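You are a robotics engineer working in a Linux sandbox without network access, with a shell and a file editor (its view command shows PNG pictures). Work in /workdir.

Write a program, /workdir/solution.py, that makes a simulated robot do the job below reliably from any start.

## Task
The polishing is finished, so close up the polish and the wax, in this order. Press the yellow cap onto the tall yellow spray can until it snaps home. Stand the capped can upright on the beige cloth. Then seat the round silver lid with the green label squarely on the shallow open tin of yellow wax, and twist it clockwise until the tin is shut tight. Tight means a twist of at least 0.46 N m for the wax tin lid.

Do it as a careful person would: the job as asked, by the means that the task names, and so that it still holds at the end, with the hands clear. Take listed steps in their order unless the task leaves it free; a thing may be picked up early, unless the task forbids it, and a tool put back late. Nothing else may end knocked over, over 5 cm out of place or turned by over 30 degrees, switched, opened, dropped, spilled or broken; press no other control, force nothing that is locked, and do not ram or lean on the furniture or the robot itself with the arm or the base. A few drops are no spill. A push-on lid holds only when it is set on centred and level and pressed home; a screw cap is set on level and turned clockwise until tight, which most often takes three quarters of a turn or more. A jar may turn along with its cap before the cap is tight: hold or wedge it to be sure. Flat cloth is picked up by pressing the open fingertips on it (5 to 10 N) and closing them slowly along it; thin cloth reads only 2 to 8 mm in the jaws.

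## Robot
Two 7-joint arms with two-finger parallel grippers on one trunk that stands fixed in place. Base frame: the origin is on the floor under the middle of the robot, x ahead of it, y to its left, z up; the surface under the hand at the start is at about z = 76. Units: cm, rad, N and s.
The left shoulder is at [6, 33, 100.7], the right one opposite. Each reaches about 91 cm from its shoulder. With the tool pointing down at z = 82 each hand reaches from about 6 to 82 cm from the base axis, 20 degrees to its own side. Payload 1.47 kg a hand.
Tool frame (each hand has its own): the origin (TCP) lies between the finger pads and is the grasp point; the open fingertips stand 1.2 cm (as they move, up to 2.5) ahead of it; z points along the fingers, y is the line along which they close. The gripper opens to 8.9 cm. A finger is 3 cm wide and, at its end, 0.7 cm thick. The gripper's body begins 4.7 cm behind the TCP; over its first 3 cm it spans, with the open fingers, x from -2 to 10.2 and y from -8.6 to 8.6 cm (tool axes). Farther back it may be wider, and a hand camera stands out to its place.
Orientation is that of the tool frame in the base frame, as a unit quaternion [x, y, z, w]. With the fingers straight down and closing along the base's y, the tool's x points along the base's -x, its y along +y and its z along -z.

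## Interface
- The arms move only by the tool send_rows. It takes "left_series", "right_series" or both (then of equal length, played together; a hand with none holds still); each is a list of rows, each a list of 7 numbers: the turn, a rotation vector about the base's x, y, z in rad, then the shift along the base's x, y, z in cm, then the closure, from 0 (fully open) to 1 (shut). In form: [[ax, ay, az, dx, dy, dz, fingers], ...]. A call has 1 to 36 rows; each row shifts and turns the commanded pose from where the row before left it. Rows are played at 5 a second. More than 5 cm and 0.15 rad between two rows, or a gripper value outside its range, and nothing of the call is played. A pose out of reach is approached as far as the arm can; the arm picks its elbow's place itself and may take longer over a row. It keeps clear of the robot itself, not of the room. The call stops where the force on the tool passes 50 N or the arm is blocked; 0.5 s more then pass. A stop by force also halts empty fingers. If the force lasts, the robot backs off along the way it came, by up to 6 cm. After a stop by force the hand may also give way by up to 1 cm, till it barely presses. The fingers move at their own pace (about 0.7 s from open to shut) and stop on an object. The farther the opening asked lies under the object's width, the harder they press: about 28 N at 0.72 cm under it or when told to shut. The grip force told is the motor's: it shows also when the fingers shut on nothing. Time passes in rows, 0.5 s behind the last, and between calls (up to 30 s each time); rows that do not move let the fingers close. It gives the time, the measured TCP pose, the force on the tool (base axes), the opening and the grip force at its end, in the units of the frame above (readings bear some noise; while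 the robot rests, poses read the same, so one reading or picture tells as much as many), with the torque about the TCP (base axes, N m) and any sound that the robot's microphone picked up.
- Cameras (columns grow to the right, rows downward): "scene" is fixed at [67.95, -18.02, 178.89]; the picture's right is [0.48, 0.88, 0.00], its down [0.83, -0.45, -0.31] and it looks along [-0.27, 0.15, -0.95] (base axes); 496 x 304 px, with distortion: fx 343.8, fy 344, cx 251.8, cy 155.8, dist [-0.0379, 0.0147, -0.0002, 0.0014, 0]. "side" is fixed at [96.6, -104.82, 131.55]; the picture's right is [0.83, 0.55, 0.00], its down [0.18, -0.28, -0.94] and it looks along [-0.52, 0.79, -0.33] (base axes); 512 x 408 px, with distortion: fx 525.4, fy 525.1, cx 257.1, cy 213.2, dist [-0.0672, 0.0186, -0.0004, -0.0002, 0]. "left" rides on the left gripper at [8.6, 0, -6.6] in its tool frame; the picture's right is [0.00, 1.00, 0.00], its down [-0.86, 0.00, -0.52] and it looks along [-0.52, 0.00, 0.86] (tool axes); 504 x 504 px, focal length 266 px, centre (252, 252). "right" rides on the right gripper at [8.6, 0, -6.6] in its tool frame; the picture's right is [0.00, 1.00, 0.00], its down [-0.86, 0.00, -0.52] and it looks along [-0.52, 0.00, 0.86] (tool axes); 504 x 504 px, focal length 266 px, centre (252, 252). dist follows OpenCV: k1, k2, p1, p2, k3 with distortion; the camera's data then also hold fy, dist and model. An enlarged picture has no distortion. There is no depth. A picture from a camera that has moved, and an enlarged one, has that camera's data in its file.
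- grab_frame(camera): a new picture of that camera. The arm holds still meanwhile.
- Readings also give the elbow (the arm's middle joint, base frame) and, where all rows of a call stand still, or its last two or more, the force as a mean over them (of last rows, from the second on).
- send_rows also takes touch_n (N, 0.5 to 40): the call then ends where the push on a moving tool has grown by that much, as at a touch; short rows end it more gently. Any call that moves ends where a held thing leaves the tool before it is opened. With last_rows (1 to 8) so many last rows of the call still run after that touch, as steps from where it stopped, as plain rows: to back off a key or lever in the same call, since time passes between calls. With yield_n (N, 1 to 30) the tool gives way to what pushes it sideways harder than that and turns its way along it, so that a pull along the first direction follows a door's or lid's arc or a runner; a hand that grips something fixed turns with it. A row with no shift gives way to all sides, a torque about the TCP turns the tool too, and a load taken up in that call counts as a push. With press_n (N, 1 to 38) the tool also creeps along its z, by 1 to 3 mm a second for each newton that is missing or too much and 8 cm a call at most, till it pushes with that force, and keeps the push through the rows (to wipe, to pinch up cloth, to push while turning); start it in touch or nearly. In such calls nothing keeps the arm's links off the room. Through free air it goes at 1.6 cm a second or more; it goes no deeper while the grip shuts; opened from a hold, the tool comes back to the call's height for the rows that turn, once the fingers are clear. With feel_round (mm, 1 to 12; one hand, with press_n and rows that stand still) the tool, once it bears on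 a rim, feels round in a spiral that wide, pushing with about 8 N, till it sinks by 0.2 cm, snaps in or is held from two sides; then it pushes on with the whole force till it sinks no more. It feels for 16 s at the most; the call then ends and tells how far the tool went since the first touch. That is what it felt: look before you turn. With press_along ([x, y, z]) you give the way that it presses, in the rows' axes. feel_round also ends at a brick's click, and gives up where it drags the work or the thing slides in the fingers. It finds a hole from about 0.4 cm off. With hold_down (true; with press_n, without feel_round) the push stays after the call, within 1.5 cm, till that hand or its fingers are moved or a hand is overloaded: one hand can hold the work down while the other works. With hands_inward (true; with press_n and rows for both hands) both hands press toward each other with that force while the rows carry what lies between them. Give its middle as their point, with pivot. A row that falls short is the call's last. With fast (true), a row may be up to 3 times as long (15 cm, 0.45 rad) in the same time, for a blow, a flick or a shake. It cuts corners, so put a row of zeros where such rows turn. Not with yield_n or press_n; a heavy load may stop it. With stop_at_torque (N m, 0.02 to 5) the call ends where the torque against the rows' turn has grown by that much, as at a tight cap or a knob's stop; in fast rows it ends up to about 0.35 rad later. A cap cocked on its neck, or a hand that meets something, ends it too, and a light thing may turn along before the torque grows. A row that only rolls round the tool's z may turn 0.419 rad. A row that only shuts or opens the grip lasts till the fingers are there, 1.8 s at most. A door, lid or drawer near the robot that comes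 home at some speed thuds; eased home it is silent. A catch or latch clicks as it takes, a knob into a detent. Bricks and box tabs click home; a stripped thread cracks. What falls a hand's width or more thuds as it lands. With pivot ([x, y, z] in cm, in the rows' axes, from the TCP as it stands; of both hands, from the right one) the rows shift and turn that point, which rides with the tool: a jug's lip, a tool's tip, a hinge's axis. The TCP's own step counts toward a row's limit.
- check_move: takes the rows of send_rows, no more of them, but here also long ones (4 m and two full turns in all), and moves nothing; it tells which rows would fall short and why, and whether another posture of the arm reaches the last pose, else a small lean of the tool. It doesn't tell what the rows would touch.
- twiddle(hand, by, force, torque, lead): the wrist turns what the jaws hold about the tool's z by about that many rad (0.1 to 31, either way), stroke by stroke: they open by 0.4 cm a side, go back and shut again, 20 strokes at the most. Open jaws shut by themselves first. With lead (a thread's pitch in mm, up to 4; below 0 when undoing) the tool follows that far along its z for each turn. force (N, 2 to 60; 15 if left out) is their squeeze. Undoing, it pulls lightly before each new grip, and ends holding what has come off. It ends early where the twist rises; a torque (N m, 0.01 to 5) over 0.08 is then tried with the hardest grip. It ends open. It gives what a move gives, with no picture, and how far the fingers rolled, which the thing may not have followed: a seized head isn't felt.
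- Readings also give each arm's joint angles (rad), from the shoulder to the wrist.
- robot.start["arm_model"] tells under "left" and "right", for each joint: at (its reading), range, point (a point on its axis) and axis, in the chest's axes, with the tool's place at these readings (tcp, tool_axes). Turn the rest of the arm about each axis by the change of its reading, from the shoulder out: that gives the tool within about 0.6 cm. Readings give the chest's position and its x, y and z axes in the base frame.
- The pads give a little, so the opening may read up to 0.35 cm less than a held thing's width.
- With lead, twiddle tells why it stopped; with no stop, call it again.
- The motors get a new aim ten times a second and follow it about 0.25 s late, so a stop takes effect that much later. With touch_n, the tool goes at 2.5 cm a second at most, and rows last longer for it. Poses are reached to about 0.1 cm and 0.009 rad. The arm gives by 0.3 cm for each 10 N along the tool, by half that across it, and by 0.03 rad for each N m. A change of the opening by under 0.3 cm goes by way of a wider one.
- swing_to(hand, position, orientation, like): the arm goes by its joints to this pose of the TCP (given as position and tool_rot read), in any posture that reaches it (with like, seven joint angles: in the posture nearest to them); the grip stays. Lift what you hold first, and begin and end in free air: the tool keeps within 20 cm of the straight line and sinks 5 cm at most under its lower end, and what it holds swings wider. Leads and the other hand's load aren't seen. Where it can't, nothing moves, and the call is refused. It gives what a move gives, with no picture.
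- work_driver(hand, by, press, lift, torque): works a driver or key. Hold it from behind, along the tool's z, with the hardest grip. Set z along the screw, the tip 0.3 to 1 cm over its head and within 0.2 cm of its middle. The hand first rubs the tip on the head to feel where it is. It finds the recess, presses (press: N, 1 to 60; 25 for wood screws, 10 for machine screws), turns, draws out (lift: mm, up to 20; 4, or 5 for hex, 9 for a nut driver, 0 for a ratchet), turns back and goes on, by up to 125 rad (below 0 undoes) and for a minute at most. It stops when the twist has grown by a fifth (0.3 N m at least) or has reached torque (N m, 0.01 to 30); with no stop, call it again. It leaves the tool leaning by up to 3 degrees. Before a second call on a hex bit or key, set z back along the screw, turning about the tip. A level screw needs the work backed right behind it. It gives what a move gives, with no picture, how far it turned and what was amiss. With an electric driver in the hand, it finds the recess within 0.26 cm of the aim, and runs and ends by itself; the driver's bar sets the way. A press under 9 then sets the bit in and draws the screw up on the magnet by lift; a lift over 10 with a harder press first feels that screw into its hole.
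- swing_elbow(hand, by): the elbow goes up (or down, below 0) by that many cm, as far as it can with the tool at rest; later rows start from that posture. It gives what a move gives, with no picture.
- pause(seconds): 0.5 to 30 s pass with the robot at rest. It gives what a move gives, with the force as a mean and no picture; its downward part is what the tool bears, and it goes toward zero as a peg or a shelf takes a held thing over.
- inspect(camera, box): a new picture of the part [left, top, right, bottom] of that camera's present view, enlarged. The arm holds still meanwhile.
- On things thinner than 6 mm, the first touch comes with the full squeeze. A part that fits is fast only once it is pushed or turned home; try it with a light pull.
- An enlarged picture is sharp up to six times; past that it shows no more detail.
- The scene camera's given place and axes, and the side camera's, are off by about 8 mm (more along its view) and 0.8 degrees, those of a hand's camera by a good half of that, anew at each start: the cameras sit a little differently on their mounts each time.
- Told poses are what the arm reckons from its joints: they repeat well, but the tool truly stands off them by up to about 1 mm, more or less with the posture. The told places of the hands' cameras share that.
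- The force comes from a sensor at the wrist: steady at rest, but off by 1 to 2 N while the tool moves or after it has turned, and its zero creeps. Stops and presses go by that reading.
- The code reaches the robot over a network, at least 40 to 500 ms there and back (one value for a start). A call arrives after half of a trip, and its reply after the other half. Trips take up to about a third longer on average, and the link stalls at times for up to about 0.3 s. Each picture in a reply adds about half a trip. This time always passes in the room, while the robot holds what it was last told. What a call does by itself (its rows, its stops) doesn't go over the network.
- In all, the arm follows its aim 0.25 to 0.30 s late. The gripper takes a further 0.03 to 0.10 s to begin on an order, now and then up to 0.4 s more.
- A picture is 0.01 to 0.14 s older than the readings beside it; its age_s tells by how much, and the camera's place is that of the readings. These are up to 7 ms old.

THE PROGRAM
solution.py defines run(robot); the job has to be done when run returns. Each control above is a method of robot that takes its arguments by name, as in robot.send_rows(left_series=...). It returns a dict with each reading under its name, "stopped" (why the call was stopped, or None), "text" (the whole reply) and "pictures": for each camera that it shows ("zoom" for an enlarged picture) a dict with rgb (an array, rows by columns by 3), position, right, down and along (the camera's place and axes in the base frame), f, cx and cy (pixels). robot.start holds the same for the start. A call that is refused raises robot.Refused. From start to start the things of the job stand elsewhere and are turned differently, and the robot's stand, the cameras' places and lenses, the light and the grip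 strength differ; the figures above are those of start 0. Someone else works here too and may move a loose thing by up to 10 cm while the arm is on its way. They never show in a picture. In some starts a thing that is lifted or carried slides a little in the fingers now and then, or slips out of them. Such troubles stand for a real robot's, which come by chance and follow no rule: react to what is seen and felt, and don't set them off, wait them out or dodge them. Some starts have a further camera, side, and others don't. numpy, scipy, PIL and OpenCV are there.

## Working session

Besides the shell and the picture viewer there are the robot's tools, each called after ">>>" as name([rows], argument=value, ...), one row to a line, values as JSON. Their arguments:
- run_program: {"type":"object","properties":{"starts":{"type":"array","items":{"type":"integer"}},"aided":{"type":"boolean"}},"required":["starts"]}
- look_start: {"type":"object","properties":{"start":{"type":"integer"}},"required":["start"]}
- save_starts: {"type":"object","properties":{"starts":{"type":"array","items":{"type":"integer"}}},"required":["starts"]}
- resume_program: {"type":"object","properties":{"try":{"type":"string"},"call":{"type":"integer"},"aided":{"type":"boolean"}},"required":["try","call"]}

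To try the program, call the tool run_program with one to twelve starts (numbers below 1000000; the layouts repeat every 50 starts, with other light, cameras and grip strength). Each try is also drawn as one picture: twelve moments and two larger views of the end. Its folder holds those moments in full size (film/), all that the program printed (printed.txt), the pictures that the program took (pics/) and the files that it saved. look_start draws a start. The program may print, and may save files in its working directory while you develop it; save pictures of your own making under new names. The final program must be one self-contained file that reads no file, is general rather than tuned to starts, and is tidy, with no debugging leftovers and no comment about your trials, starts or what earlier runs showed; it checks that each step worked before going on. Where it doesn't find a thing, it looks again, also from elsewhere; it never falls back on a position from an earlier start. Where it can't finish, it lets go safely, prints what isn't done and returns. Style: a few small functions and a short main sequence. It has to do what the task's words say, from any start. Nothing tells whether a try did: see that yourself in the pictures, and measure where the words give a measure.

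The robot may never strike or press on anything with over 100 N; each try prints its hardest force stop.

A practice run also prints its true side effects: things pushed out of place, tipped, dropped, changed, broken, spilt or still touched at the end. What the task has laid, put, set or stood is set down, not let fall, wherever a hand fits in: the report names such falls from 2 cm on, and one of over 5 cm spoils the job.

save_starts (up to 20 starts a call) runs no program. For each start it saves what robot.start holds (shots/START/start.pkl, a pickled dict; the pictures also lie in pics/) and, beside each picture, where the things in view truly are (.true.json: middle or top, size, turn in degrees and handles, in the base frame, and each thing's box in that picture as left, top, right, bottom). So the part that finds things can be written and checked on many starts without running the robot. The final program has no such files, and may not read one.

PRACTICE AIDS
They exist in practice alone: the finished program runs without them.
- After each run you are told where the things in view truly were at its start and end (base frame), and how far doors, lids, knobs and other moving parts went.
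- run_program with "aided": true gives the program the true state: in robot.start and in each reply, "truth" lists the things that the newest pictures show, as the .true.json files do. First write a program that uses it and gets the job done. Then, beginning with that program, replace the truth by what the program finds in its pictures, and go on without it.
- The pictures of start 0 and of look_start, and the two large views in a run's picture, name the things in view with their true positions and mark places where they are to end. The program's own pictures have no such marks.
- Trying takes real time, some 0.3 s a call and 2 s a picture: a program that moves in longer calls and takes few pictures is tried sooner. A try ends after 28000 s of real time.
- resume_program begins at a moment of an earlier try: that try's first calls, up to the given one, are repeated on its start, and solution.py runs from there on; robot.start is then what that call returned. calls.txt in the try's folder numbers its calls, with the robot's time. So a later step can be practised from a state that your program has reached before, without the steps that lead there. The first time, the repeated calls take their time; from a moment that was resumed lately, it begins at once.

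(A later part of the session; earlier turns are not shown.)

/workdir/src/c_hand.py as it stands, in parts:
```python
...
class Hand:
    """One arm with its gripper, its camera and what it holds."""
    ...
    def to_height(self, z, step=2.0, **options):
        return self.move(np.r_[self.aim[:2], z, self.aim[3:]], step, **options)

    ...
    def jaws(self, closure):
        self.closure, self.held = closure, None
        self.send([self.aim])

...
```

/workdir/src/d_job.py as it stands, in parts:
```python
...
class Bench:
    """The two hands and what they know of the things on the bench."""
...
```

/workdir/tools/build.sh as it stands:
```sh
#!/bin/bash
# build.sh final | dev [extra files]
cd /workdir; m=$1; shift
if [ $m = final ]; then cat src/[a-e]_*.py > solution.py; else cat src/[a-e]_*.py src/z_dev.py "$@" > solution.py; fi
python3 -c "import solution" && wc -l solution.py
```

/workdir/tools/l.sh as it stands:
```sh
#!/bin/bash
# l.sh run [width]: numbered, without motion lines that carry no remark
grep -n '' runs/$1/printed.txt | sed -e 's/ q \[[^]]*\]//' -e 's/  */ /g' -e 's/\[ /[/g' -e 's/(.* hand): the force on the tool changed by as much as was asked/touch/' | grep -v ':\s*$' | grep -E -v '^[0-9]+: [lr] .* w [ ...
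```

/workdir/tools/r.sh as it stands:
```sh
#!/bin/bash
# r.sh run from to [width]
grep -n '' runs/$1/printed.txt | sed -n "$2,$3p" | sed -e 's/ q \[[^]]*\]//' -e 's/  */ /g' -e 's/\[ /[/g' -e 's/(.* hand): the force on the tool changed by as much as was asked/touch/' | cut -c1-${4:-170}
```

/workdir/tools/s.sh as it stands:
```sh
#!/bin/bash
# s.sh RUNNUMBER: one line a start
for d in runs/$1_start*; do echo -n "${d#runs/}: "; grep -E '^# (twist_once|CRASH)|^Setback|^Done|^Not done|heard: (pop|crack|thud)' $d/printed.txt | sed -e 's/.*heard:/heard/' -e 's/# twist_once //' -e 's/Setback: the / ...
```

>>> run_program(starts=[107,108,109,110,111,112,113,114,115,116,117,118], aided=true)

```text
start 107: the program ran to its end; ended at 623 s after 310 calls; force stops 0; side effects: none; picture: runs/041_start107/film.png
truly, at the start (base frame, cm): furniture polish can middle [47.5, 41.3, 85.7], turned 21.0 degrees; polishing cloth middle [66.6, -27.0, 76.8], its own corners [[60.6, -14.0, 76.1], [68.4, -29.1, 76.1], [70.9, -39.9, 76.1], [80.4, -25.9, 76.1]], 70% lying open; wax tin middle [43.6, -10.1, 77.1], turned 37.0 degrees; wax tin lid middle [50.0, 8.0, 83.5], turned -90.0 degrees; lid middle [46.0, -20.0, 78.6], turned -90.0 degrees; maple test block middle [50.0, 8.0, 79.5], turned -90.0 degrees
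truly, at the end (base frame, cm): furniture polish can middle [68.1, -27.4, 85.9], turned 9.0 degrees; polishing cloth middle [66.7, -27.0, 76.5], its own corners [[60.6, -13.9, 76.1], [68.2, -29.1, 76.0], [70.9, -39.9, 76.1], [80.4, -25.8, 76.3]], 69% lying open; wax tin middle [43.9, -10.0, 77.1], turned 29.0 degrees; lid middle [68.1, -27.1, 95.1], turned -93.0 degrees; wax tin lid middle [43.9, -10.0, 78.1], turned 150.0 degrees
truly, parts that move: hardware drawer slides from 0 (shut) to 400 (open) mm: 0 at the start, 0 to 0 on the way, 0 at the end; first tuning key turns from 0 (shut) to 360 (open) degrees: 0 at the start, 0 to 0 on the way, 0 at the end; second tuning key turns from 0 (shut) to 360 (open) degrees: 0 at the start, 0 to 0 on the way, 0 at the end; third tuning key turns from 0 (shut) to 360 (open) degrees: 0 at the start, 0 to 0 on the way, 0 at the end; fourth tuning key turns from 0 (shut) to 360 (open) degrees: -0 at the start, -0 to -0 on the way, -0 at the end

start 108: the program ran to its end; ended at 665 s after 339 calls; force stops 0; side effects: none; picture: runs/041_start108/film.png
truly, at the start (base frame, cm): furniture polish can middle [47.6, 34.7, 85.7], turned 156.0 degrees; polishing cloth middle [56.6, -27.0, 76.8], its own corners [[50.5, -14.0, 76.1], [58.4, -29.1, 76.1], [60.8, -39.9, 76.1], [70.4, -25.9, 76.1]], 70% lying open; wax tin middle [36.5, -1.8, 77.1], turned -105.0 degrees; wax tin lid middle [40.0, 8.0, 83.5], turned -90.0 degrees; lid middle [36.0, -20.0, 78.6], turned -90.0 degrees; maple test block middle [40.0, 8.0, 79.5], turned -90.0 degrees; cross screwdriver middle [54.5, 2.0, 77.5], turned -86.0 degrees; penlight battery middle [64.0, -6.5, 78.5], turned -90.0 degrees; bench brush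 middle [56.8, 26.9, 78.3], turned -90.0 degrees; spare pickup middle [60.5, 7.0, 76.8], turned -90.0 degrees
truly, at the end (base frame, cm): furniture polish can middle [58.0, -27.8, 85.9], turned 154.0 degrees; polishing cloth middle [56.6, -27.0, 76.5], its own corners [[50.6, -13.9, 76.1], [58.2, -29.1, 76.0], [60.9, -39.9, 76.1], [70.4, -25.8, 76.3]], 70% lying open; wax tin middle [36.4, -1.5, 77.1], turned -113.0 degrees; lid middle [58.0, -27.6, 95.1], turned -21.0 degrees; guitar neck middle [58.9, -50.7, 78.7], turned -90.0 degrees; bench brush middle [56.8, 26.9, 78.3], turned -90.0 degrees
truly, parts that move: first tuning key turns from 0 (shut) to 360 (open) degrees: 0 at the start, 0 to 0 on the way, 0 at the end; second tuning key turns from 0 (shut) to 360 (open) degrees: 0 at the start, 0 to 0 on the way, 0 at the end; third tuning key turns from 0 (shut) to 360 (open) degrees: 0 at the start, 0 to 0 on the way, 0 at the end; fourth tuning key turns from 0 (shut) to 360 (open) degrees: -0 at the start, -0 to -0 on the way, -0 at the end; fifth tuning key turns from 0 (shut) to 360 (open) degrees: 0 at the start, 0 to 0 on the way, 0 at the end

start 109: the program ran to its end; ended at 458 s after 255 calls; force stops 0; side effects: none; picture: runs/041_start109/film.png
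truly, at the start (base frame, cm): furniture polish can middle [36.8, 26.5, 85.7], turned -36.0 degrees; polishing cloth middle [61.6, -27.0, 76.8], its own corners [[55.5, -14.0, 76.1], [63.4, -29.1, 76.1], [65.8, -39.9, 76.1], [75.4, -25.9, 76.1]], 70% lying open; wax tin middle [37.0, -6.8, 77.1], turned -14.0 degrees; wax tin lid middle [45.0, 8.0, 83.5], turned -90.0 degrees; lid middle [41.0, -20.0, 78.6], turned -90.0 degrees; maple test block middle [45.0, 8.0, 79.5], turned -90.0 degrees; bench brush middle [61.8, 26.9, 78.3], turned -90.0 degrees; cross screwdriver middle [59.5, 2.0, 77.5], turned -86.0 degrees
truly, at the end (base frame, cm): furniture polish can middle [62.6, -27.6, 85.9], turned -36.0 degrees; polishing cloth middle [61.6, -27.0, 76.5], its own corners [[55.6, -13.9, 76.1], [63.1, -29.2, 76.0], [65.9, -39.9, 76.1], [75.4, -25.9, 76.2]], 70% lying open; wax tin middle [37.0, -6.5, 77.1], turned -19.0 degrees; lid middle [62.5, -27.4, 95.1], turned -90.0 degrees; wax tin lid middle [37.0, -6.5, 78.1], turned 162.0 degrees
truly, parts that move: second tuning key turns from 0 (shut) to 360 (open) degrees: 0 at the start, 0 to 0 on the way, 0 at the end; third tuning key turns from 0 (shut) to 360 (open) degrees: 0 at the start, 0 to 0 on the way, 0 at the end; first tuning key turns from 0 (shut) to 360 (open) degrees: 0 at the start, 0 to 0 on the way, 0 at the end; fourth tuning key turns from 0 (shut) to 360 (open) degrees: -0 at the start, -0 to -0 on the way, -0 at the end; fifth tuning key turns from 0 (shut) to 360 (open) degrees: 0 at the start, 0 to 0 on the way, 0 at the end

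start 110: the program ran to its end; ended at 663 s after 351 calls; force stops 0; side effects: none; picture: runs/041_start110/film.png
truly, at the start (base frame, cm): furniture polish can middle [55.3, 21.8, 85.7], turned 171.0 degrees; polishing cloth middle [61.6, -32.0, 76.8], its own corners [[55.5, -19.0, 76.1], [63.4, -34.1, 76.1], [65.8, -44.9, 76.1], [75.4, -30.9, 76.1]], 70% lying open; wax tin middle [34.4, -4.3, 77.1], turned 2.0 degrees; wax tin lid middle [45.0, 3.0, 83.5], turned -90.0 degrees; lid middle [41.0, -25.0, 78.6], turned -90.0 degrees; maple test block middle [45.0, 3.0, 79.5], turned -90.0 degrees
truly, at the end (base frame, cm): furniture polish can middle [62.5, -32.8, 85.9], turned 174.0 degrees; polishing cloth middle [61.6, -32.0, 76.5], its own corners [[55.6, -18.9, 76.1], [63.2, -34.2, 76.0], [65.9, -44.9, 76.1], [75.4, -30.8, 76.3]], 70% lying open; wax tin middle [34.5, -4.2, 77.1], turned -6.0 degrees; lid middle [62.4, -32.6, 95.3], turned -35.0 degrees; wax tin lid middle [34.5, -4.2, 78.1], turned 174.0 degrees
truly, parts that move: first tuning key turns from 0 (shut) to 360 (open) degrees: 0 at the start, 0 to 0 on the way, 0 at the end; second tuning key turns from 0 (shut) to 360 (open) degrees: 0 at the start, 0 to 0 on the way, 0 at the end; third tuning key turns from 0 (shut) to 360 (open) degrees: 0 at the start, 0 to 0 on the way, 0 at the end; fourth tuning key turns from 0 (shut) to 360 (open) degrees: -0 at the start, -0 to -0 on the way, -0 at the end; fifth tuning key turns from 0 (shut) to 360 (open) degrees: 0 at the start, 0 to 0 on the way, 0 at the end

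start 111: the program ran to its end; ended at 516 s after 226 calls; force stops 0; side effects: none; picture: runs/041_start111/film.png
truly, at the start (base frame, cm): furniture polish can middle [33.7, 15.3, 85.7], turned -138.0 degrees; polishing cloth middle [61.6, -22.0, 76.8], its own corners [[55.5, -9.0, 76.1], [63.4, -24.1, 76.1], [65.9, -34.9, 76.1], [75.4, -20.9, 76.1]], 70% lying open; wax tin middle [35.6, -3.2, 77.1], turned -109.0 degrees; wax tin lid middle [45.0, 13.0, 83.5], turned -90.0 degrees; lid middle [41.0, -15.0, 78.6], turned -90.0 degrees; maple test block middle [45.0, 13.0, 79.5], turned -90.0 degrees
truly, at the end (base frame, cm): furniture polish can middle [62.6, -22.5, 85.9], turned -137.0 degrees; polishing cloth middle [61.7, -22.0, 76.6], its own corners [[55.6, -8.9, 76.1], [63.2, -24.2, 76.0], [65.9, -35.0, 76.1], [75.4, -20.9, 76.1]], 70% lying open; wax tin middle [36.0, -3.2, 77.1], turned -125.0 degrees; lid middle [62.5, -22.3, 95.1], turned -90.0 degrees; wax tin lid middle [36.0, -3.2, 78.1], turned 157.0 degrees; guitar neck middle [63.9, -45.7, 78.7], turned -90.0 degrees
truly, parts that move: second tuning key turns from 0 (shut) to 360 (open) degrees: 0 at the start, 0 to 0 on the way, 0 at the end; third tuning key turns from 0 (shut) to 360 (open) degrees: 0 at the start, 0 to 0 on the way, 0 at the end; fourth tuning key turns from 0 (shut) to 360 (open) degrees: -0 at the start, -0 to -0 on the way, -0 at the end; fifth tuning key turns from 0 (shut) to 360 (open) degrees: 0 at the start, 0 to 0 on the way, 0 at the end; first tuning key turns from 0 (shut) to 360 (open) degrees: 0 at the start, 0 to 0 on the way, 0 at the end

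start 112: the program ran to its end; ended at 515 s after 282 calls; force stops 0; side effects: none; picture: runs/041_start112/film.png
truly, at the start (base frame, cm): furniture polish can middle [37.4, 25.7, 85.7], turned 92.0 degrees; polishing cloth middle [56.6, -32.0, 76.8], its own corners [[50.5, -19.0, 76.1], [58.4, -34.1, 76.1], [60.8, -44.9, 76.1], [70.4, -30.9, 76.1]], 70% lying open; wax tin middle [40.7, -9.5, 77.1], turned 79.0 degrees; wax tin lid middle [40.0, 3.0, 83.5], turned -90.0 degrees; maple test block middle [40.0, 3.0, 79.5], turned -90.0 degrees; lid middle [36.0, -25.0, 78.6], turned -90.0 degrees; bench brush middle [56.8, 21.9, 78.3], turned -90.0 degrees; cross screwdriver middle [54.5, -3.0, 77.5], turned -86.0 degrees; spare pickup middle [60.5, 2.0, 76.8], turned -90.0 degrees; pencil middle [64.5, 20.5, 76.4], turned -81.0 degrees
truly, at the end (base frame, cm): furniture polish can middle [57.6, -32.7, 85.9], turned 96.0 degrees; polishing cloth middle [56.6, -32.0, 76.5], its own corners [[50.6, -18.9, 76.1], [58.2, -34.1, 76.0], [60.9, -45.0, 76.1], [70.4, -30.9, 76.2]], 70% lying open; wax tin middle [40.8, -9.4, 77.1], turned 74.0 degrees; lid middle [57.5, -32.5, 95.3], turned -86.0 degrees; wax tin lid middle [40.8, -9.4, 78.1], turned 170.0 degrees
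truly, parts that move: second tuning key turns from 0 (shut) to 360 (open) degrees: 0 at the start, 0 to 0 on the way, 0 at the end; third tuning key turns from 0 (shut) to 360 (open) degrees: 0 at the start, 0 to 0 on the way, 0 at the end; fourth tuning key turns from 0 (shut) to 360 (open) degrees: -0 at the start, -0 to -0 on the way, -0 at the end; fifth tuning key turns from 0 (shut) to 360 (open) degrees: 0 at the start, 0 to 0 on the way, 0 at the end; first tuning key turns from 0 (shut) to 360 (open) degrees: 0 at the start, 0 to 0 on the way, 0 at the end

start 113: the program ran to its end; ended at 463 s after 229 calls; force stops 0; side effects: none; picture: runs/041_start113/film.png
truly, at the start (base frame, cm): furniture polish can middle [40.2, 15.2, 85.7], turned 145.0 degrees; polishing cloth middle [66.6, -27.0, 76.8], its own corners [[60.5, -14.0, 76.1], [68.4, -29.1, 76.1], [70.8, -39.9, 76.1], [80.4, -25.9, 76.1]], 70% lying open; wax tin middle [45.8, -9.6, 77.1], turned 175.0 degrees; wax tin lid middle [50.0, 8.0, 83.5], turned -90.0 degrees; lid middle [46.0, -20.0, 78.6], turned -90.0 degrees; maple test block middle [50.0, 8.0, 79.5], turned -90.0 degrees
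truly, at the end (base frame, cm): furniture polish can middle [68.0, -27.9, 85.9], turned 146.0 degrees; polishing cloth middle [66.5, -27.0, 76.5], its own corners [[60.7, -13.9, 76.1], [68.0, -29.2, 76.0], [70.9, -39.9, 76.1], [80.4, -25.8, 76.3]], 70% lying open; wax tin middle [46.1, -9.6, 77.1], turned 166.0 degrees; lid middle [67.9, -27.6, 95.1], turned -93.0 degrees; wax tin lid middle [46.1, -9.6, 78.1], turned 163.0 degrees
truly, parts that move: second tuning key turns from 0 (shut) to 360 (open) degrees: 0 at the start, 0 to 0 on the way, 0 at the end; third tuning key turns from 0 (shut) to 360 (open) degrees: 0 at the start, 0 to 0 on the way, 0 at the end; fourth tuning key turns from 0 (shut) to 360 (open) degrees: -0 at the start, -0 to -0 on the way, -0 at the end; fifth tuning key turns from 0 (shut) to 360 (open) degrees: 0 at the start, 0 to 0 on the way, 0 at the end; first tuning key turns from 0 (shut) to 360 (open) degrees: 0 at the start, 0 to 0 on the way, 0 at the end

start 114: the program ran to its end; ended at 497 s after 256 calls; force stops 0; side effects: none; picture: runs/041_start114/film.png
truly, at the start (base frame, cm): furniture polish can middle [46.5, 34.1, 85.7], turned 69.0 degrees; polishing cloth middle [61.6, -27.0, 76.8], its own corners [[55.5, -14.0, 76.1], [63.4, -29.1, 76.1], [65.8, -39.9, 76.1], [75.4, -25.9, 76.1]], 70% lying open; wax tin middle [47.9, -4.6, 77.1], turned -17.0 degrees; wax tin lid middle [45.0, 8.0, 83.5], turned -90.0 degrees; lid middle [41.0, -20.0, 78.6], turned -90.0 degrees; maple test block middle [45.0, 8.0, 79.5], turned -90.0 degrees; cross screwdriver middle [59.5, 2.0, 77.5], turned -86.0 degrees; penlight battery middle [69.0, -6.5, 78.5], turned -90.0 degrees
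truly, at the end (base frame, cm): furniture polish can middle [62.5, -27.4, 85.9], turned 69.0 degrees; polishing cloth middle [61.7, -27.0, 76.5], its own corners [[55.6, -13.9, 76.1], [63.2, -29.1, 76.0], [65.9, -39.9, 76.1], [75.4, -25.9, 76.3]], 70% lying open; wax tin middle [48.1, -4.4, 77.1], turned -25.0 degrees; lid middle [62.4, -27.2, 95.1], turned -90.0 degrees
truly, parts that move: second tuning key turns from 0 (shut) to 360 (open) degrees: 0 at the start, 0 to 0 on the way, 0 at the end; first tuning key turns from 0 (shut) to 360 (open) degrees: 0 at the start, 0 to 0 on the way, 0 at the end; third tuning key turns from 0 (shut) to 360 (open) degrees: 0 at the start, 0 to 0 on the way, 0 at the end; fourth tuning key turns from 0 (shut) to 360 (open) degrees: -0 at the start, -0 to -0 on the way, -0 at the end; fifth tuning key turns from 0 (shut) to 360 (open) degrees: 0 at the start, 0 to 0 on the way, 0 at the end

start 115: the program ran to its end; ended at 525 s after 273 calls; force stops 0; side effects: none; picture: runs/041_start115/film.png
truly, at the start (base frame, cm): furniture polish can middle [48.1, 23.0, 85.7], turned -165.0 degrees; polishing cloth middle [56.6, -27.0, 76.8], its own corners [[50.5, -14.0, 76.1], [58.4, -29.1, 76.1], [60.8, -39.9, 76.1], [70.4, -25.9, 76.1]], 70% lying open; wax tin middle [32.3, -1.6, 77.1], turned -163.0 degrees; lid middle [36.0, -20.0, 78.6], turned -90.0 degrees; wax tin lid middle [40.0, 8.0, 83.5], turned -90.0 degrees; maple test block middle [40.0, 8.0, 79.5], turned -90.0 degrees; cross screwdriver middle [54.5, 2.0, 77.5], turned -86.0 degrees; penlight battery middle [64.0, -6.5, 78.5], turned -90.0 degrees; bench brush middle [56.8, 26.9, 78.3], turned -90.0 degrees
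truly, at the end (base frame, cm): furniture polish can middle [57.5, -27.7, 85.9], turned -165.0 degrees; polishing cloth middle [56.6, -27.0, 76.5], its own corners [[50.6, -13.9, 76.1], [58.2, -29.2, 76.0], [60.9, -39.9, 76.1], [70.4, -25.8, 76.3]], 70% lying open; wax tin middle [32.5, -1.2, 77.1], turned -176.0 degrees; lid middle [57.4, -27.6, 95.1], turned -90.0 degrees; guitar neck middle [58.9, -50.7, 78.7], turned -90.0 degrees; bench brush middle [56.8, 26.9, 78.3], turned -90.0 degrees
truly, parts that move: second tuning key turns from 0 (shut) to 360 (open) degrees: 0 at the start, 0 to 0 on the way, 0 at the end; third tuning key turns from 0 (shut) to 360 (open) degrees: 0 at the start, 0 to 0 on the way, 0 at the end; first tuning key turns from 0 (shut) to 360 (open) degrees: 0 at the start, 0 to 0 on the way, 0 at the end; fourth tuning key turns from 0 (shut) to 360 (open) degrees: -0 at the start, -0 to -0 on the way, -0 at the end; fifth tuning key turns from 0 (shut) to 360 (open) degrees: 0 at the start, 0 to 0 on the way, 0 at the end

start 116: the program ran to its end; ended at 468 s after 256 calls; force stops 0; side effects: none; picture: runs/041_start116/film.png
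truly, at the start (base frame, cm): furniture polish can middle [45.0, 40.1, 85.7], turned -172.0 degrees; polishing cloth middle [56.6, -32.0, 76.8], its own corners [[50.5, -19.0, 76.1], [58.4, -34.1, 76.1], [60.8, -44.9, 76.1], [70.4, -30.9, 76.1]], 70% lying open; wax tin middle [40.5, -15.5, 77.1], turned 14.0 degrees; lid middle [36.0, -25.0, 78.6], turned -90.0 degrees; wax tin lid middle [40.0, 3.0, 83.5], turned -90.0 degrees; maple test block middle [40.0, 3.0, 79.5], turned -90.0 degrees; cross screwdriver middle [54.5, -3.0, 77.5], turned -86.0 degrees; penlight battery middle [64.0, -11.5, 78.5], turned -90.0 degrees
truly, at the end (base frame, cm): furniture polish can middle [58.1, -32.7, 85.9], turned -172.0 degrees; polishing cloth middle [56.6, -32.0, 76.6], its own corners [[50.6, -18.9, 76.1], [58.1, -34.2, 76.0], [60.9, -44.9, 76.1], [70.4, -30.8, 76.3]], 70% lying open; wax tin middle [41.1, -15.3, 77.1], turned 7.0 degrees; lid middle [58.0, -32.5, 95.1], turned -91.0 degrees; wax tin lid middle [41.1, -15.3, 78.1], turned 162.0 degrees
truly, parts that move: first tuning key turns from 0 (shut) to 360 (open) degrees: 0 at the start, 0 to 0 on the way, 0 at the end; third tuning key turns from 0 (shut) to 360 (open) degrees: 0 at the start, 0 to 0 on the way, 0 at the end; fourth tuning key turns from 0 (shut) to 360 (open) degrees: -0 at the start, -0 to -0 on the way, -0 at the end; fifth tuning key turns from 0 (shut) to 360 (open) degrees: 0 at the start, 0 to 0 on the way, 0 at the end; second tuning key turns from 0 (shut) to 360 (open) degrees: 0 at the start, 0 to 0 on the way, 0 at the end

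start 117: the program ran to its end; ended at 475 s after 257 calls; force stops 0; side effects: none; picture: runs/041_start117/film.png
truly, at the start (base frame, cm): furniture polish can middle [44.7, 19.8, 85.7], turned 14.0 degrees; polishing cloth middle [61.6, -27.0, 76.8], its own corners [[55.5, -14.0, 76.1], [63.4, -29.1, 76.1], [65.8, -39.9, 76.1], [75.4, -25.9, 76.1]], 70% lying open; wax tin middle [38.3, -8.2, 77.1], turned 136.0 degrees; lid middle [41.0, -20.0, 78.6], turned -90.0 degrees; wax tin lid middle [45.0, 8.0, 83.5], turned -90.0 degrees; maple test block middle [45.0, 8.0, 79.5], turned -90.0 degrees; cross screwdriver middle [59.5, 2.0, 77.5], turned -86.0 degrees
truly, at the end (base frame, cm): furniture polish can middle [62.6, -27.2, 85.9], turned 14.0 degrees; polishing cloth middle [61.7, -27.0, 76.6], its own corners [[55.6, -13.9, 76.1], [63.2, -29.1, 76.0], [65.9, -39.9, 76.1], [75.4, -25.9, 76.2]], 70% lying open; wax tin middle [38.6, -7.9, 77.1], turned 124.0 degrees; lid middle [62.6, -27.0, 95.1], turned -91.0 degrees; wax tin lid middle [38.6, -7.9, 78.1], turned 156.0 degrees
truly, parts that move: second tuning key turns from 0 (shut) to 360 (open) degrees: 0 at the start, 0 to 0 on the way, 0 at the end; third tuning key turns from 0 (shut) to 360 (open) degrees: 0 at the start, 0 to 0 on the way, 0 at the end; fourth tuning key turns from 0 (shut) to 360 (open) degrees: -0 at the start, -0 to -0 on the way, -0 at the end; fifth tuning key turns from 0 (shut) to 360 (open) degrees: 0 at the start, 0 to 0 on the way, 0 at the end; first tuning key turns from 0 (shut) to 360 (open) degrees: 0 at the start, 0 to 0 on the way, 0 at the end

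start 118: the program ran to its end; ended at 735 s after 394 calls; force stops 0; side effects: none; picture: runs/041_start118/film.png
truly, at the start (base frame, cm): furniture polish can middle [43.6, 40.2, 85.7], turned 115.0 degrees; polishing cloth middle [66.6, -32.0, 76.8], its own corners [[60.5, -19.0, 76.1], [68.4, -34.1, 76.1], [70.8, -44.9, 76.1], [80.4, -30.9, 76.1]], 70% lying open; wax tin middle [41.5, -11.7, 77.1], turned 28.0 degrees; wax tin lid middle [50.0, 3.0, 83.5], turned -90.0 degrees; maple test block middle [50.0, 3.0, 79.5], turned -90.0 degrees; bench brush middle [66.8, 21.9, 78.3], turned -90.0 degrees; lid middle [46.0, -25.0, 78.6], turned -90.0 degrees; cross screwdriver middle [64.5, -3.0, 77.5], turned -86.0 degrees
truly, at the end (base frame, cm): furniture polish can middle [68.1, -32.8, 85.9], turned 117.0 degrees; polishing cloth middle [66.6, -32.0, 76.6], its own corners [[60.6, -18.9, 76.1], [68.1, -34.2, 76.0], [70.9, -44.9, 76.1], [80.4, -30.9, 76.3]], 70% lying open; wax tin middle [41.8, -11.6, 77.1], turned 22.0 degrees; lid middle [68.0, -32.5, 95.1], turned 129.0 degrees; wax tin lid middle [41.8, -11.6, 78.1], turned 162.0 degrees
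truly, parts that move: third tuning key turns from 0 (shut) to 360 (open) degrees: 0 at the start, 0 to 0 on the way, 0 at the end; first tuning key turns from 0 (shut) to 360 (open) degrees: 0 at the start, 0 to 0 on the way, 0 at the end; second tuning key turns from 0 (shut) to 360 (open) degrees: 0 at the start, 0 to 0 on the way, 0 at the end; fourth tuning key turns from 0 (shut) to 360 (open) degrees: -0 at the start, -0 to -0 on the way, -0 at the end; fifth tuning key turns from 0 (shut) to 360 (open) degrees: 0 at the start, 0 to 0 on the way, 0 at the end
```

```bash
cd /workdir; bash tools/s.sh 041; grep -c -E "leant on|was blocked" runs/041*/printed.txt | grep -v ':0'
```

```text
041_start107: 2 !spray can slipped out of the fingers;0.54;0.80;Done.;
041_start108: heard pop;!cap came off the can;heard thud stopped (right hand): the held thing left the tool;0.11;0.67;Done.;
041_start109: 0.44;0.89;Done.;
041_start110: !spray can slipped out of the fingers;!yellow cap slipped out of the fingers;!capped can slid in the fingers;0.51;0.80;Done.;
041_start111: 0.24;0.73;Done.;
041_start112: !spray can slipped out of the fingers;0.32;0.76;Done.;
041_start113: 0.19;0.74;Done.;
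041_start114: 0.32;0.85;Done.;
041_start115: 0.11;0.21;0.72;Done.;
041_start116: 0.26;0.75;Done.;
041_start117: 0.15;0.94;Done.;
041_start118: !spray can slipped out of the fingers;heard thud;heard thud stopped in row 10 (right hand): the held thing left the tool;!yellow cap slipped out of the fingers;heard thud;!yellow cap slipped out of the fingers;0.44;0.76;Done.;
```

```bash
cd /workdir && for r in $(grep -l "heard: pop" runs/0{19,21,22,23,29,35,38,41}_*/printed.txt); do echo $r; n=$(grep -n "heard: pop" $r | head -1 | cut -d: -f1); d=$(basename $(dirname $r)); bash tools/r.sh $d $((n-5)) $((n+3)) 165; done; bash tools/l.sh 041_start108 150 | grep -A12 "heard: pop" | tail -11
```

```text
runs/021_start24/printed.txt
96: r 252.3 [37.12 21.04 106.48 -1.57 -0. -0. ] f [0.1 0.3 -0.1] t [-0.03 0. 0. ] w 8.87 0.1
97: r 255.6 [37.1 21.04 100.61 -1.57 -0. -0. ] f [0. -0.2 0.3] t [0.03 0. -0.02] w 8.87 0.0 touch_n=8
98:# spot p42 True [1.0, 0.36] capped can [37.08 21.06 86.8 ] tilt 0.0 ERR [0.08 -0.04 1.1 ] true tilt 0
99: r 257.1 [37.1 21.08 99.81 -1.57 -0. -0. ] f [0.2 -0.1 0.4] t [0.01 0.03 -0.01] w 8.87 0.0
100: r 262.4 [37.14 21.06 93.42 -1.57 -0. -0. ] f [0.2 0. 0. ] t [0.01 0.03 0.01] w 8.87 0.1 touch_n=4
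101: r 264.8 [37.09 21.06 93.45 -1.57 -0. -0. ] f [-0.2 -0.1 0. ] t [0.01 0.01 0. ] w 5.67 27.7 heard: pop
102:Setback: the cap came off the can
103: r 266.1 [37.09 21.06 93.46 -1.57 -0. -0. ] f [0.1 -0.1 -0.4] t [0.01 0.01 0. ] w 8.87 0.1 heard: snap
104: r 268.3 [37.06 21.03 106.48 -1.57 0. -0. ] f [-0.1 0.1 -0.2] t [-0.03 -0.01 0.01] w 8.87 0.1
runs/029_start67/printed.txt
97: r 263.6 [39.96 19. 100.6 -1.57 -0.01 -0. ] f [0. 0. 0.1] t [-0.01 0.01 0.01] w 8.88 0.2 touch_n=8
98:# spot p42 True [1.0, 0.65] capped can [40. 19.04 86.8 ] tilt 0.0 ERR [-0. 0.04 1.1 ] true tilt 0
99: r 265.5 [39.98 19.01 99.79 -1.57 -0.01 -0. ] f [-0.1 0.2 0.1] t [-0.03 -0.02 0. ] w 8.88 0.0
100: r 270.9 [40.01 19.01 93.47 -1.57 -0.01 -0. ] f [0.1 0.1 0. ] t [-0.02 0.01 0.01] w 8.88 0.2 touch_n=4
101: r 272.9 [40.02 19.01 93.49 -1.57 -0. -0. ] f [0.3 0.1 -0.1] t [0. 0.03 0. ] w 5.68 26.9
102: r 274.6 [40. 19.07 96.98 -1.57 -0. -0. ] f [0.2 0.1 -0.1] t [-0.01 0.02 -0.01] w 5.63 24.2 heard: pop
103:Setback: the cap came off the can
104: r 276.5 [39.99 18.98 106.48 -1.57 -0. -0. ] f [0.3 -0.2 -0.5] t [0.03 0.05 -0.01] w 5.63 24.2
105: r 279.6 [33.01 -34.03 109.99 -0.7 -0. -0. ] f [0.3 0.1 -0.3] t [0.01 0.06 -0.03] w 5.63 23.8
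runs/041_start108/printed.txt
97: r 238.6 [38.97 19.95 100.68 -1.57 -0. 0. ] f [0. -0.1 0. ] t [0.02 0. 0. ] w 8.88 0.0 touch_n=8
98:# spot p42 True [1.0, 0.58] capped can [39.01 20. 86.8 ] tilt 0.0 ERR [0.01 -0. 1.1 ] true tilt 0
99: r 239.9 [39. 19.96 99.78 -1.57 -0. 0. ] f [0.2 0.1 0. ] t [-0.01 0.03 0. ] w 8.88 0.0
100: r 245.0 [39.04 20.01 93.43 -1.57 -0. 0. ] f [0. 0. -0.1] t [0.01 0. 0. ] w 8.88 0.0 touch_n=4
101: r 246.9 [39.05 20. 93.44 -1.57 -0. 0. ] f [-0.1 0.1 0. ] t [0. 0. 0.] w 5.69 27.6
102: r 248.8 [38.93 19.98 97. -1.57 0. -0. ] f [-0.9 0.5 0.4] t [-0.03 0. 0. ] w 5.69 27.8 heard: pop
103:Setback: the cap came off the can
104: r 250.3 [38.97 19.97 106.28 -1.57 -0. 0. ] f [0.1 0.1 -0.8] t [-0.02 0.01 -0.01] w 5.69 27.7
105: r 253.4 [32.96 -33.99 110.01 -0.7 0. -0. ] f [-0.1 -0.2 -0.1] t [0.05 -0.02 -0.01] w 5.69 27.7
109: r 261.3 [38.41 8.98 111.26 -0.21 0. -0.01] f [-0.1 0.4 -0.1] t [0.01 -0.02 -0.01] w 0.0 22.5 heard: thud stopped (right hand): the held thing lef
119:# examine p49 True [0.6, 0.62] spray can [38.65 20.09 85.75] tilt 0.0 ERR [0.05 -0.11 0.05] true tilt 0
126:# examine p54 True [0.8, 0.84] yellow cap [38.17 -27.86 78.6 ] tilt 0.0 ERR [-0.03 -0.06 0. ] true tilt 0
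132:# spot p55 True [0.8, 0.85] yellow cap [38.2 -27.84 78.6 ] tilt 0.0 ERR [-0. -0.04 0. ] true tilt 0
138:# check_grasp p56 0.89 [0.01 0.18 -0. ] yellow cap [46.88 -4. 86.4 ] tilt 0.3 ERR [-0.02 -0. -0.1 ] true tilt 0
140:# check_grasp p57 0.92 [0.01 0.18 -0. ] yellow cap [38.62 20.07 102.4 ] tilt 0.2 ERR [0.02 -0.03 -0.1 ] true tilt 0
141:# spot p57 True [0.92, 0.52] spray can [38.65 20.08 85.75] tilt 0.0 ERR [0.05 -0.12 0.05] true tilt 0
143: r 347.8 [38.68 20.12 95.13 -1.57 -0. 0. ] f [-0.1 0.2 0.2] t [-0.01 0.03 0. ] w 5.69 27.9 touch_n=4 stopped in row 27 touch
146:# spot p58 True [0.92, 0.58] capped can [38.67 20.13 86.8 ] tilt 0.2 ERR [0.07 -0.07 1.1 ] true tilt 0
149: r 360.7 [38.69 18.86 100.16 -1.57 -0.04 -0. ] f [-0.3 -0.4 1. ] t [0.04 -0.03 0. ] w 0.0 22.5 touch_n=3 stopped in row 20 touch
150: r 365.1 [38.76 18.96 99.96 -1.57 -0.02 0.01] f [-2.4 -3.7 27.1] t [0.12 0.06 0.02] w 0.0 21.8 press_n=27 heard: snap
```

```bash
cd /workdir && cat > exp/pop.py <<'E'
def experiment(robot):
    bench = Bench(robot); h = bench.right
    Hand.listen = lambda s, r: r
    for z in (95.0, 95.0, 93.43, 93.43):
        print('# grip', z)
        h.to_height(z, 0.5); h.jaws(1); h.to_height(z + 3.5, 1.5); robot.pause(seconds=0.5)
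        h.to_height(z + 0.6, 1.5); h.to_height(z - 0.3, 0.15, touch_n=4); h.jaws(0)
E
bash tools/build.sh dev exp/pop.py; grep -E " 245.0 s" runs/041_start108/calls.txt; grep -E " 270.9 s" runs/029_start67/calls.txt; grep -E " 262.4 s" runs/021_start24/calls.txt
```

```text
1164 solution.py
126 245.0 s send_rows
126 270.9 s send_rows
126 262.4 s send_rows
```

>>> resume_program(try="041_start108", call=126, aided=true)

```text
start 108: the program ran to its end; ended at 286 s after 28 calls; force stops 0; side effects: none; picture: runs/042_start108/film.png
truly, at the start (base frame, cm): furniture polish can middle [47.6, 34.7, 85.7], turned 156.0 degrees; polishing cloth middle [56.6, -27.0, 76.8], its own corners [[50.5, -14.0, 76.1], [58.4, -29.1, 76.1], [60.8, -39.9, 76.1], [70.4, -25.9, 76.1]], 70% lying open; wax tin middle [36.5, -1.8, 77.1], turned -105.0 degrees; wax tin lid middle [40.0, 8.0, 83.5], turned -90.0 degrees; lid middle [36.0, -20.0, 78.6], turned -90.0 degrees; maple test block middle [40.0, 8.0, 79.5], turned -90.0 degrees; cross screwdriver middle [54.5, 2.0, 77.5], turned -86.0 degrees; penlight battery middle [64.0, -6.5, 78.5], turned -90.0 degrees; bench brush middle [56.8, 26.9, 78.3], turned -90.0 degrees; spare pickup middle [60.5, 7.0, 76.8], turned -90.0 degrees
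truly, at the end (base frame, cm): furniture polish can middle [39.3, 20.3, 85.7], turned 158.0 degrees; polishing cloth middle [56.6, -27.0, 76.8], its own corners [[50.5, -14.0, 76.1], [58.4, -29.1, 76.1], [60.8, -39.9, 76.1], [70.4, -25.9, 76.1]], 70% lying open; wax tin middle [36.5, -1.8, 77.1], turned -105.0 degrees; lid middle [39.3, 20.3, 95.0], turned -88.0 degrees; wax tin lid middle [40.0, 8.0, 83.5], turned -90.0 degrees; maple test block middle [40.0, 8.0, 79.5], turned -90.0 degrees; bench brush middle [56.8, 26.9, 78.3], turned -90.0 degrees; cross screwdriver middle [54.5, 2.0, 77.5], turned -86.0 degrees; spare pickup middle [60.5, 7.0, 76.8], turned -90.0 degrees; pencil middle [64.5, 25.5, 76.4], turned -81.0 degrees; black test probe middle [72.5, 14.5, 76.5], turned -90.0 degrees; penlight battery middle [64.0, -6.5, 78.5], turned -90.0 degrees; red test probe middle [72.5, -0.5, 76.5], turned -90.0 degrees
```

>>> resume_program(try="029_start67", call=126, aided=true)

```text
start 67: the program ran to its end; ended at 319 s after 28 calls; force stops 0; side effects: none; picture: runs/043_start67/film.png
truly, at the start (base frame, cm): furniture polish can middle [44.7, 19.8, 85.7], turned 14.0 degrees; polishing cloth middle [61.6, -27.0, 76.8], its own corners [[55.5, -14.0, 76.1], [63.4, -29.1, 76.1], [65.8, -39.9, 76.1], [75.4, -25.9, 76.1]], 70% lying open; wax tin middle [38.3, -8.2, 77.1], turned 136.0 degrees; wax tin lid middle [45.0, 8.0, 83.5], turned -90.0 degrees; maple test block middle [45.0, 8.0, 79.5], turned -90.0 degrees; lid middle [41.0, -20.0, 78.6], turned -90.0 degrees; cross screwdriver middle [59.5, 2.0, 77.5], turned -86.0 degrees; bench brush middle [61.8, 26.9, 78.3], turned -90.0 degrees; spare pickup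 middle [65.5, 7.0, 76.8], turned -90.0 degrees
truly, at the end (base frame, cm): furniture polish can middle [39.9, 19.0, 85.7], turned 10.0 degrees; polishing cloth middle [61.6, -27.0, 76.8], its own corners [[55.5, -14.0, 76.1], [63.4, -29.1, 76.1], [65.8, -39.9, 76.1], [75.4, -25.9, 76.1]], 70% lying open; wax tin middle [38.3, -8.2, 77.1], turned 136.0 degrees; lid middle [39.9, 19.0, 95.0], turned -101.0 degrees; wax tin lid middle [45.0, 8.0, 83.5], turned -90.0 degrees; maple test block middle [45.0, 8.0, 79.5], turned -90.0 degrees; bench brush middle [61.8, 26.9, 78.3], turned -90.0 degrees; cross screwdriver middle [59.5, 2.0, 77.5], turned -86.0 degrees; spare pickup middle [65.5, 7.0, 76.8], turned -90.0 degrees; pencil middle [69.5, 25.5, 76.4], turned -81.0 degrees; penlight battery middle [69.0, -6.5, 78.5], turned -90.0 degrees; black test probe middle [77.5, 14.5, 76.5], turned -90.0 degrees
```

```bash
cd /workdir; for r in 042_start108 043_start67; do bash tools/r.sh $r 1 30 150 | sed -e 's/ t \[[^]]*\]//'; done
```

```text
1:# grip 95.0
2: r 246.5 [39. 19.99 95.04 -1.57 -0. 0. ] f [0. 0.2 -0.1] w 8.88 0.0
3: r 248.5 [39.03 19.99 95.02 -1.57 -0. 0. ] f [0.1 0.1 -0.1] w 5.69 28.1
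4: r 250.3 [39. 20. 98.77 -1.57 0. 0. ] f [0.2 0. 2.7] w 5.69 27.1
5: r 252.8 [39.1 20.26 97.08 -1.57 0.02 0.01] f [-0.7 -0.5 19.4] w 5.69 27.8
6: r 254.8 [39.1 20.25 96.58 -1.57 0.02 0.01] f [0. -0.2 -2.5] w 5.69 27.4 touch_n=4 stopped in row 6 touch
7: r 255.9 [39.16 20.33 96.66 -1.57 0.02 0.01] f [-0.2 -0.1 0.1] w 8.88 0.1
8:# grip 95.0
9: r 257.5 [39.16 20.34 95.07 -1.57 0.02 0.01] f [-0.1 0.1 0. ] w 8.88 0.1
10: r 259.4 [39.11 20.35 95.09 -1.57 0.02 0.01] f [-0.4 0. -0.2] w 5.69 27.6
11: r 260.7 [39.14 20.3 98.54 -1.57 0.02 0.01] f [-0.1 -0.1 -3.6] w 5.69 27.9
12: r 263.0 [39.14 20.34 95.74 -1.57 0.02 0.01] f [-0.3 0. -2.9] w 5.69 28.2
13: r 265.2 [39.14 20.32 95.1 -1.57 0.02 0.01] f [0. 0. -2.] w 5.69 27.7 touch_n=4 stopped in row 7 touch
14: r 266.3 [39.14 20.32 95.11 -1.57 0.02 0.01] f [0.2 0.1 -0.1] w 8.88 0.0
15:# grip 93.43
16: r 267.9 [39.11 20.33 93.4 -1.57 0.02 0.01] f [0.1 0.2 0. ] w 8.88 0.1
17: r 269.7 [39.12 20.32 93.42 -1.57 0.02 0.01] f [0.3 0.2 0. ] w 5.69 27.3
18: r 271.1 [39.14 20.29 96.88 -1.57 0.02 0.01] f [0.3 0. -3.1] w 5.69 27.8
19: r 273.4 [39.16 20.28 94.05 -1.57 0.02 0.01] f [0.1 0.1 -2.9] w 5.69 28.2
20: r 275.5 [39.18 20.31 93.42 -1.57 0.02 0.01] f [-0.1 0.1 -1.8] w 5.69 27.6 touch_n=4 stopped in row 6 touch
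21: r 276.9 [39.19 20.3 93.42 -1.57 0.02 0.01] f [-0.1 0. 0.1] w 8.88 0.1
22:# grip 93.43
23: r 277.8 [39.19 20.3 93.42 -1.57 0.02 0.01] f [-0.1 0. 0.1] w 8.88 0.2
24: r 279.1 [39.22 20.3 93.44 -1.57 0.02 0.01] f [0.2 -0.1 0.1] w 5.69 28.3
25: r 280.5 [39.12 20.3 96.86 -1.57 0.02 0.01] f [0. 0. -3.1] w 5.69 27.8
26: r 282.8 [39.09 20.34 93.99 -1.57 0.02 0.01] f [-0.1 0.1 -3.2] w 5.69 28.3
27: r 285.0 [39.18 20.32 93.46 -1.57 0.02 0.01] f [0.1 0.3 -1.6] w 5.69 27.7 touch_n=4 stopped in row 6 touch
28: r 286.3 [39.18 20.32 93.47 -1.57 0.02 0.01] f [-0.1 0.2 0. ] w 8.88 0.2
29: 
1:# grip 95.0
2: r 272.6 [40.01 18.97 95.06 -1.57 -0.01 -0. ] f [0.3 0.1 -0.2] w 8.88 0.1
3: r 274.8 [40.03 18.98 95.05 -1.57 -0. -0. ] f [1.1 -0.8 -0.4] w 5.63 26.5
4: r 276.3 [40. 18.99 98.45 -1.57 -0. -0. ] f [0.2 0. -3.3] w 5.63 27.3
5: r 279.1 [40. 19.05 95.64 -1.57 -0. -0. ] f [0.2 0. -2.9] w 5.63 27.0
6: r 281.4 [40. 19.03 95.03 -1.57 -0. -0. ] f [-0.2 -0.1 -2. ] w 5.63 27.2 touch_n=4 stopped in row 6 touch
7: r 282.8 [40.01 19.03 95.03 -1.57 -0. -0. ] f [0. 0.1 0. ] w 8.88 0.0
8:# grip 95.0
9: r 283.9 [40.01 19.03 95.03 -1.57 -0. -0. ] f [0.1 0. -0.1] w 8.88 0.1
10: r 286.0 [39.99 19.04 95.04 -1.57 -0. -0. ] f [-0.1 0. 0.1] w 5.63 27.0
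11: r 287.5 [39.99 19. 98.49 -1.57 -0. -0. ] f [-0.1 0.1 -3.2] w 5.63 26.3
12: r 290.3 [39.99 19.07 95.56 -1.57 -0. -0. ] f [-0.1 -0.2 -3. ] w 5.63 27.0
13: r 292.7 [40.01 19.09 95.04 -1.57 -0. -0. ] f [0.1 0.4 -1.9] w 5.63 27.1 touch_n=4 stopped in row 6 touch
14: r 294.2 [40.01 19.09 95.04 -1.57 -0. -0. ] f [0. 0.1 -0.1] w 8.88 0.1
15:# grip 93.43
16: r 296.0 [40.01 19.08 93.42 -1.57 -0. -0. ] f [-0.2 0.1 0. ] w 8.88 0.1
17: r 298.1 [40.02 19.07 93.46 -1.57 -0. -0. ] f [0.1 0.3 -0.2] w 5.68 26.8
18: r 300.3 [40.01 19.06 96.91 -1.57 -0. -0. ] f [0. 0.1 -3.2] w 5.63 26.7
19: r 303.0 [40.05 19.33 95.57 -1.57 0.01 0. ] f [-2.2 -2.1 18.9] w 5.59 24.4
20: r 304.4 [40.04 19.34 95.54 -1.57 0.01 0. ] f [0. 0. -1.9] w 5.59 26.2 touch_n=4 stopped in row 3 touch
21: r 306.0 [40.05 19.38 95.52 -1.57 0.01 0. ] f [0.1 0. 0. ] w 8.88 0.1
22:# grip 93.43
23: r 308.0 [40.04 19.39 93.46 -1.57 0.01 0. ] f [0. -0.1 0.1] w 8.88 0.1
24: r 310.1 [40.01 19.36 93.42 -1.57 0.01 0. ] f [-0.4 0.4 0.1] w 5.75 25.9
25: r 312.3 [40.07 19.32 96.85 -1.57 0.01 0. ] f [-0.1 0.1 -3. ] w 5.59 26.6
26: r 315.0 [39.99 19.72 95.74 -1.57 0.03 0.01] f [-3.5 -1.7 18.9] w 5.59 26.9
27: r 316.8 [40.05 19.75 95.56 -1.56 0.03 0.01] f [-0.1 0.2 -2.5] w 5.59 26.7 touch_n=4 stopped in row 5 touch
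28: r 318.4 [40.05 19.81 95.73 -1.56 0.03 0.01] f [0.1 0.2 -0.2] w 8.88 0.1
29: 
```

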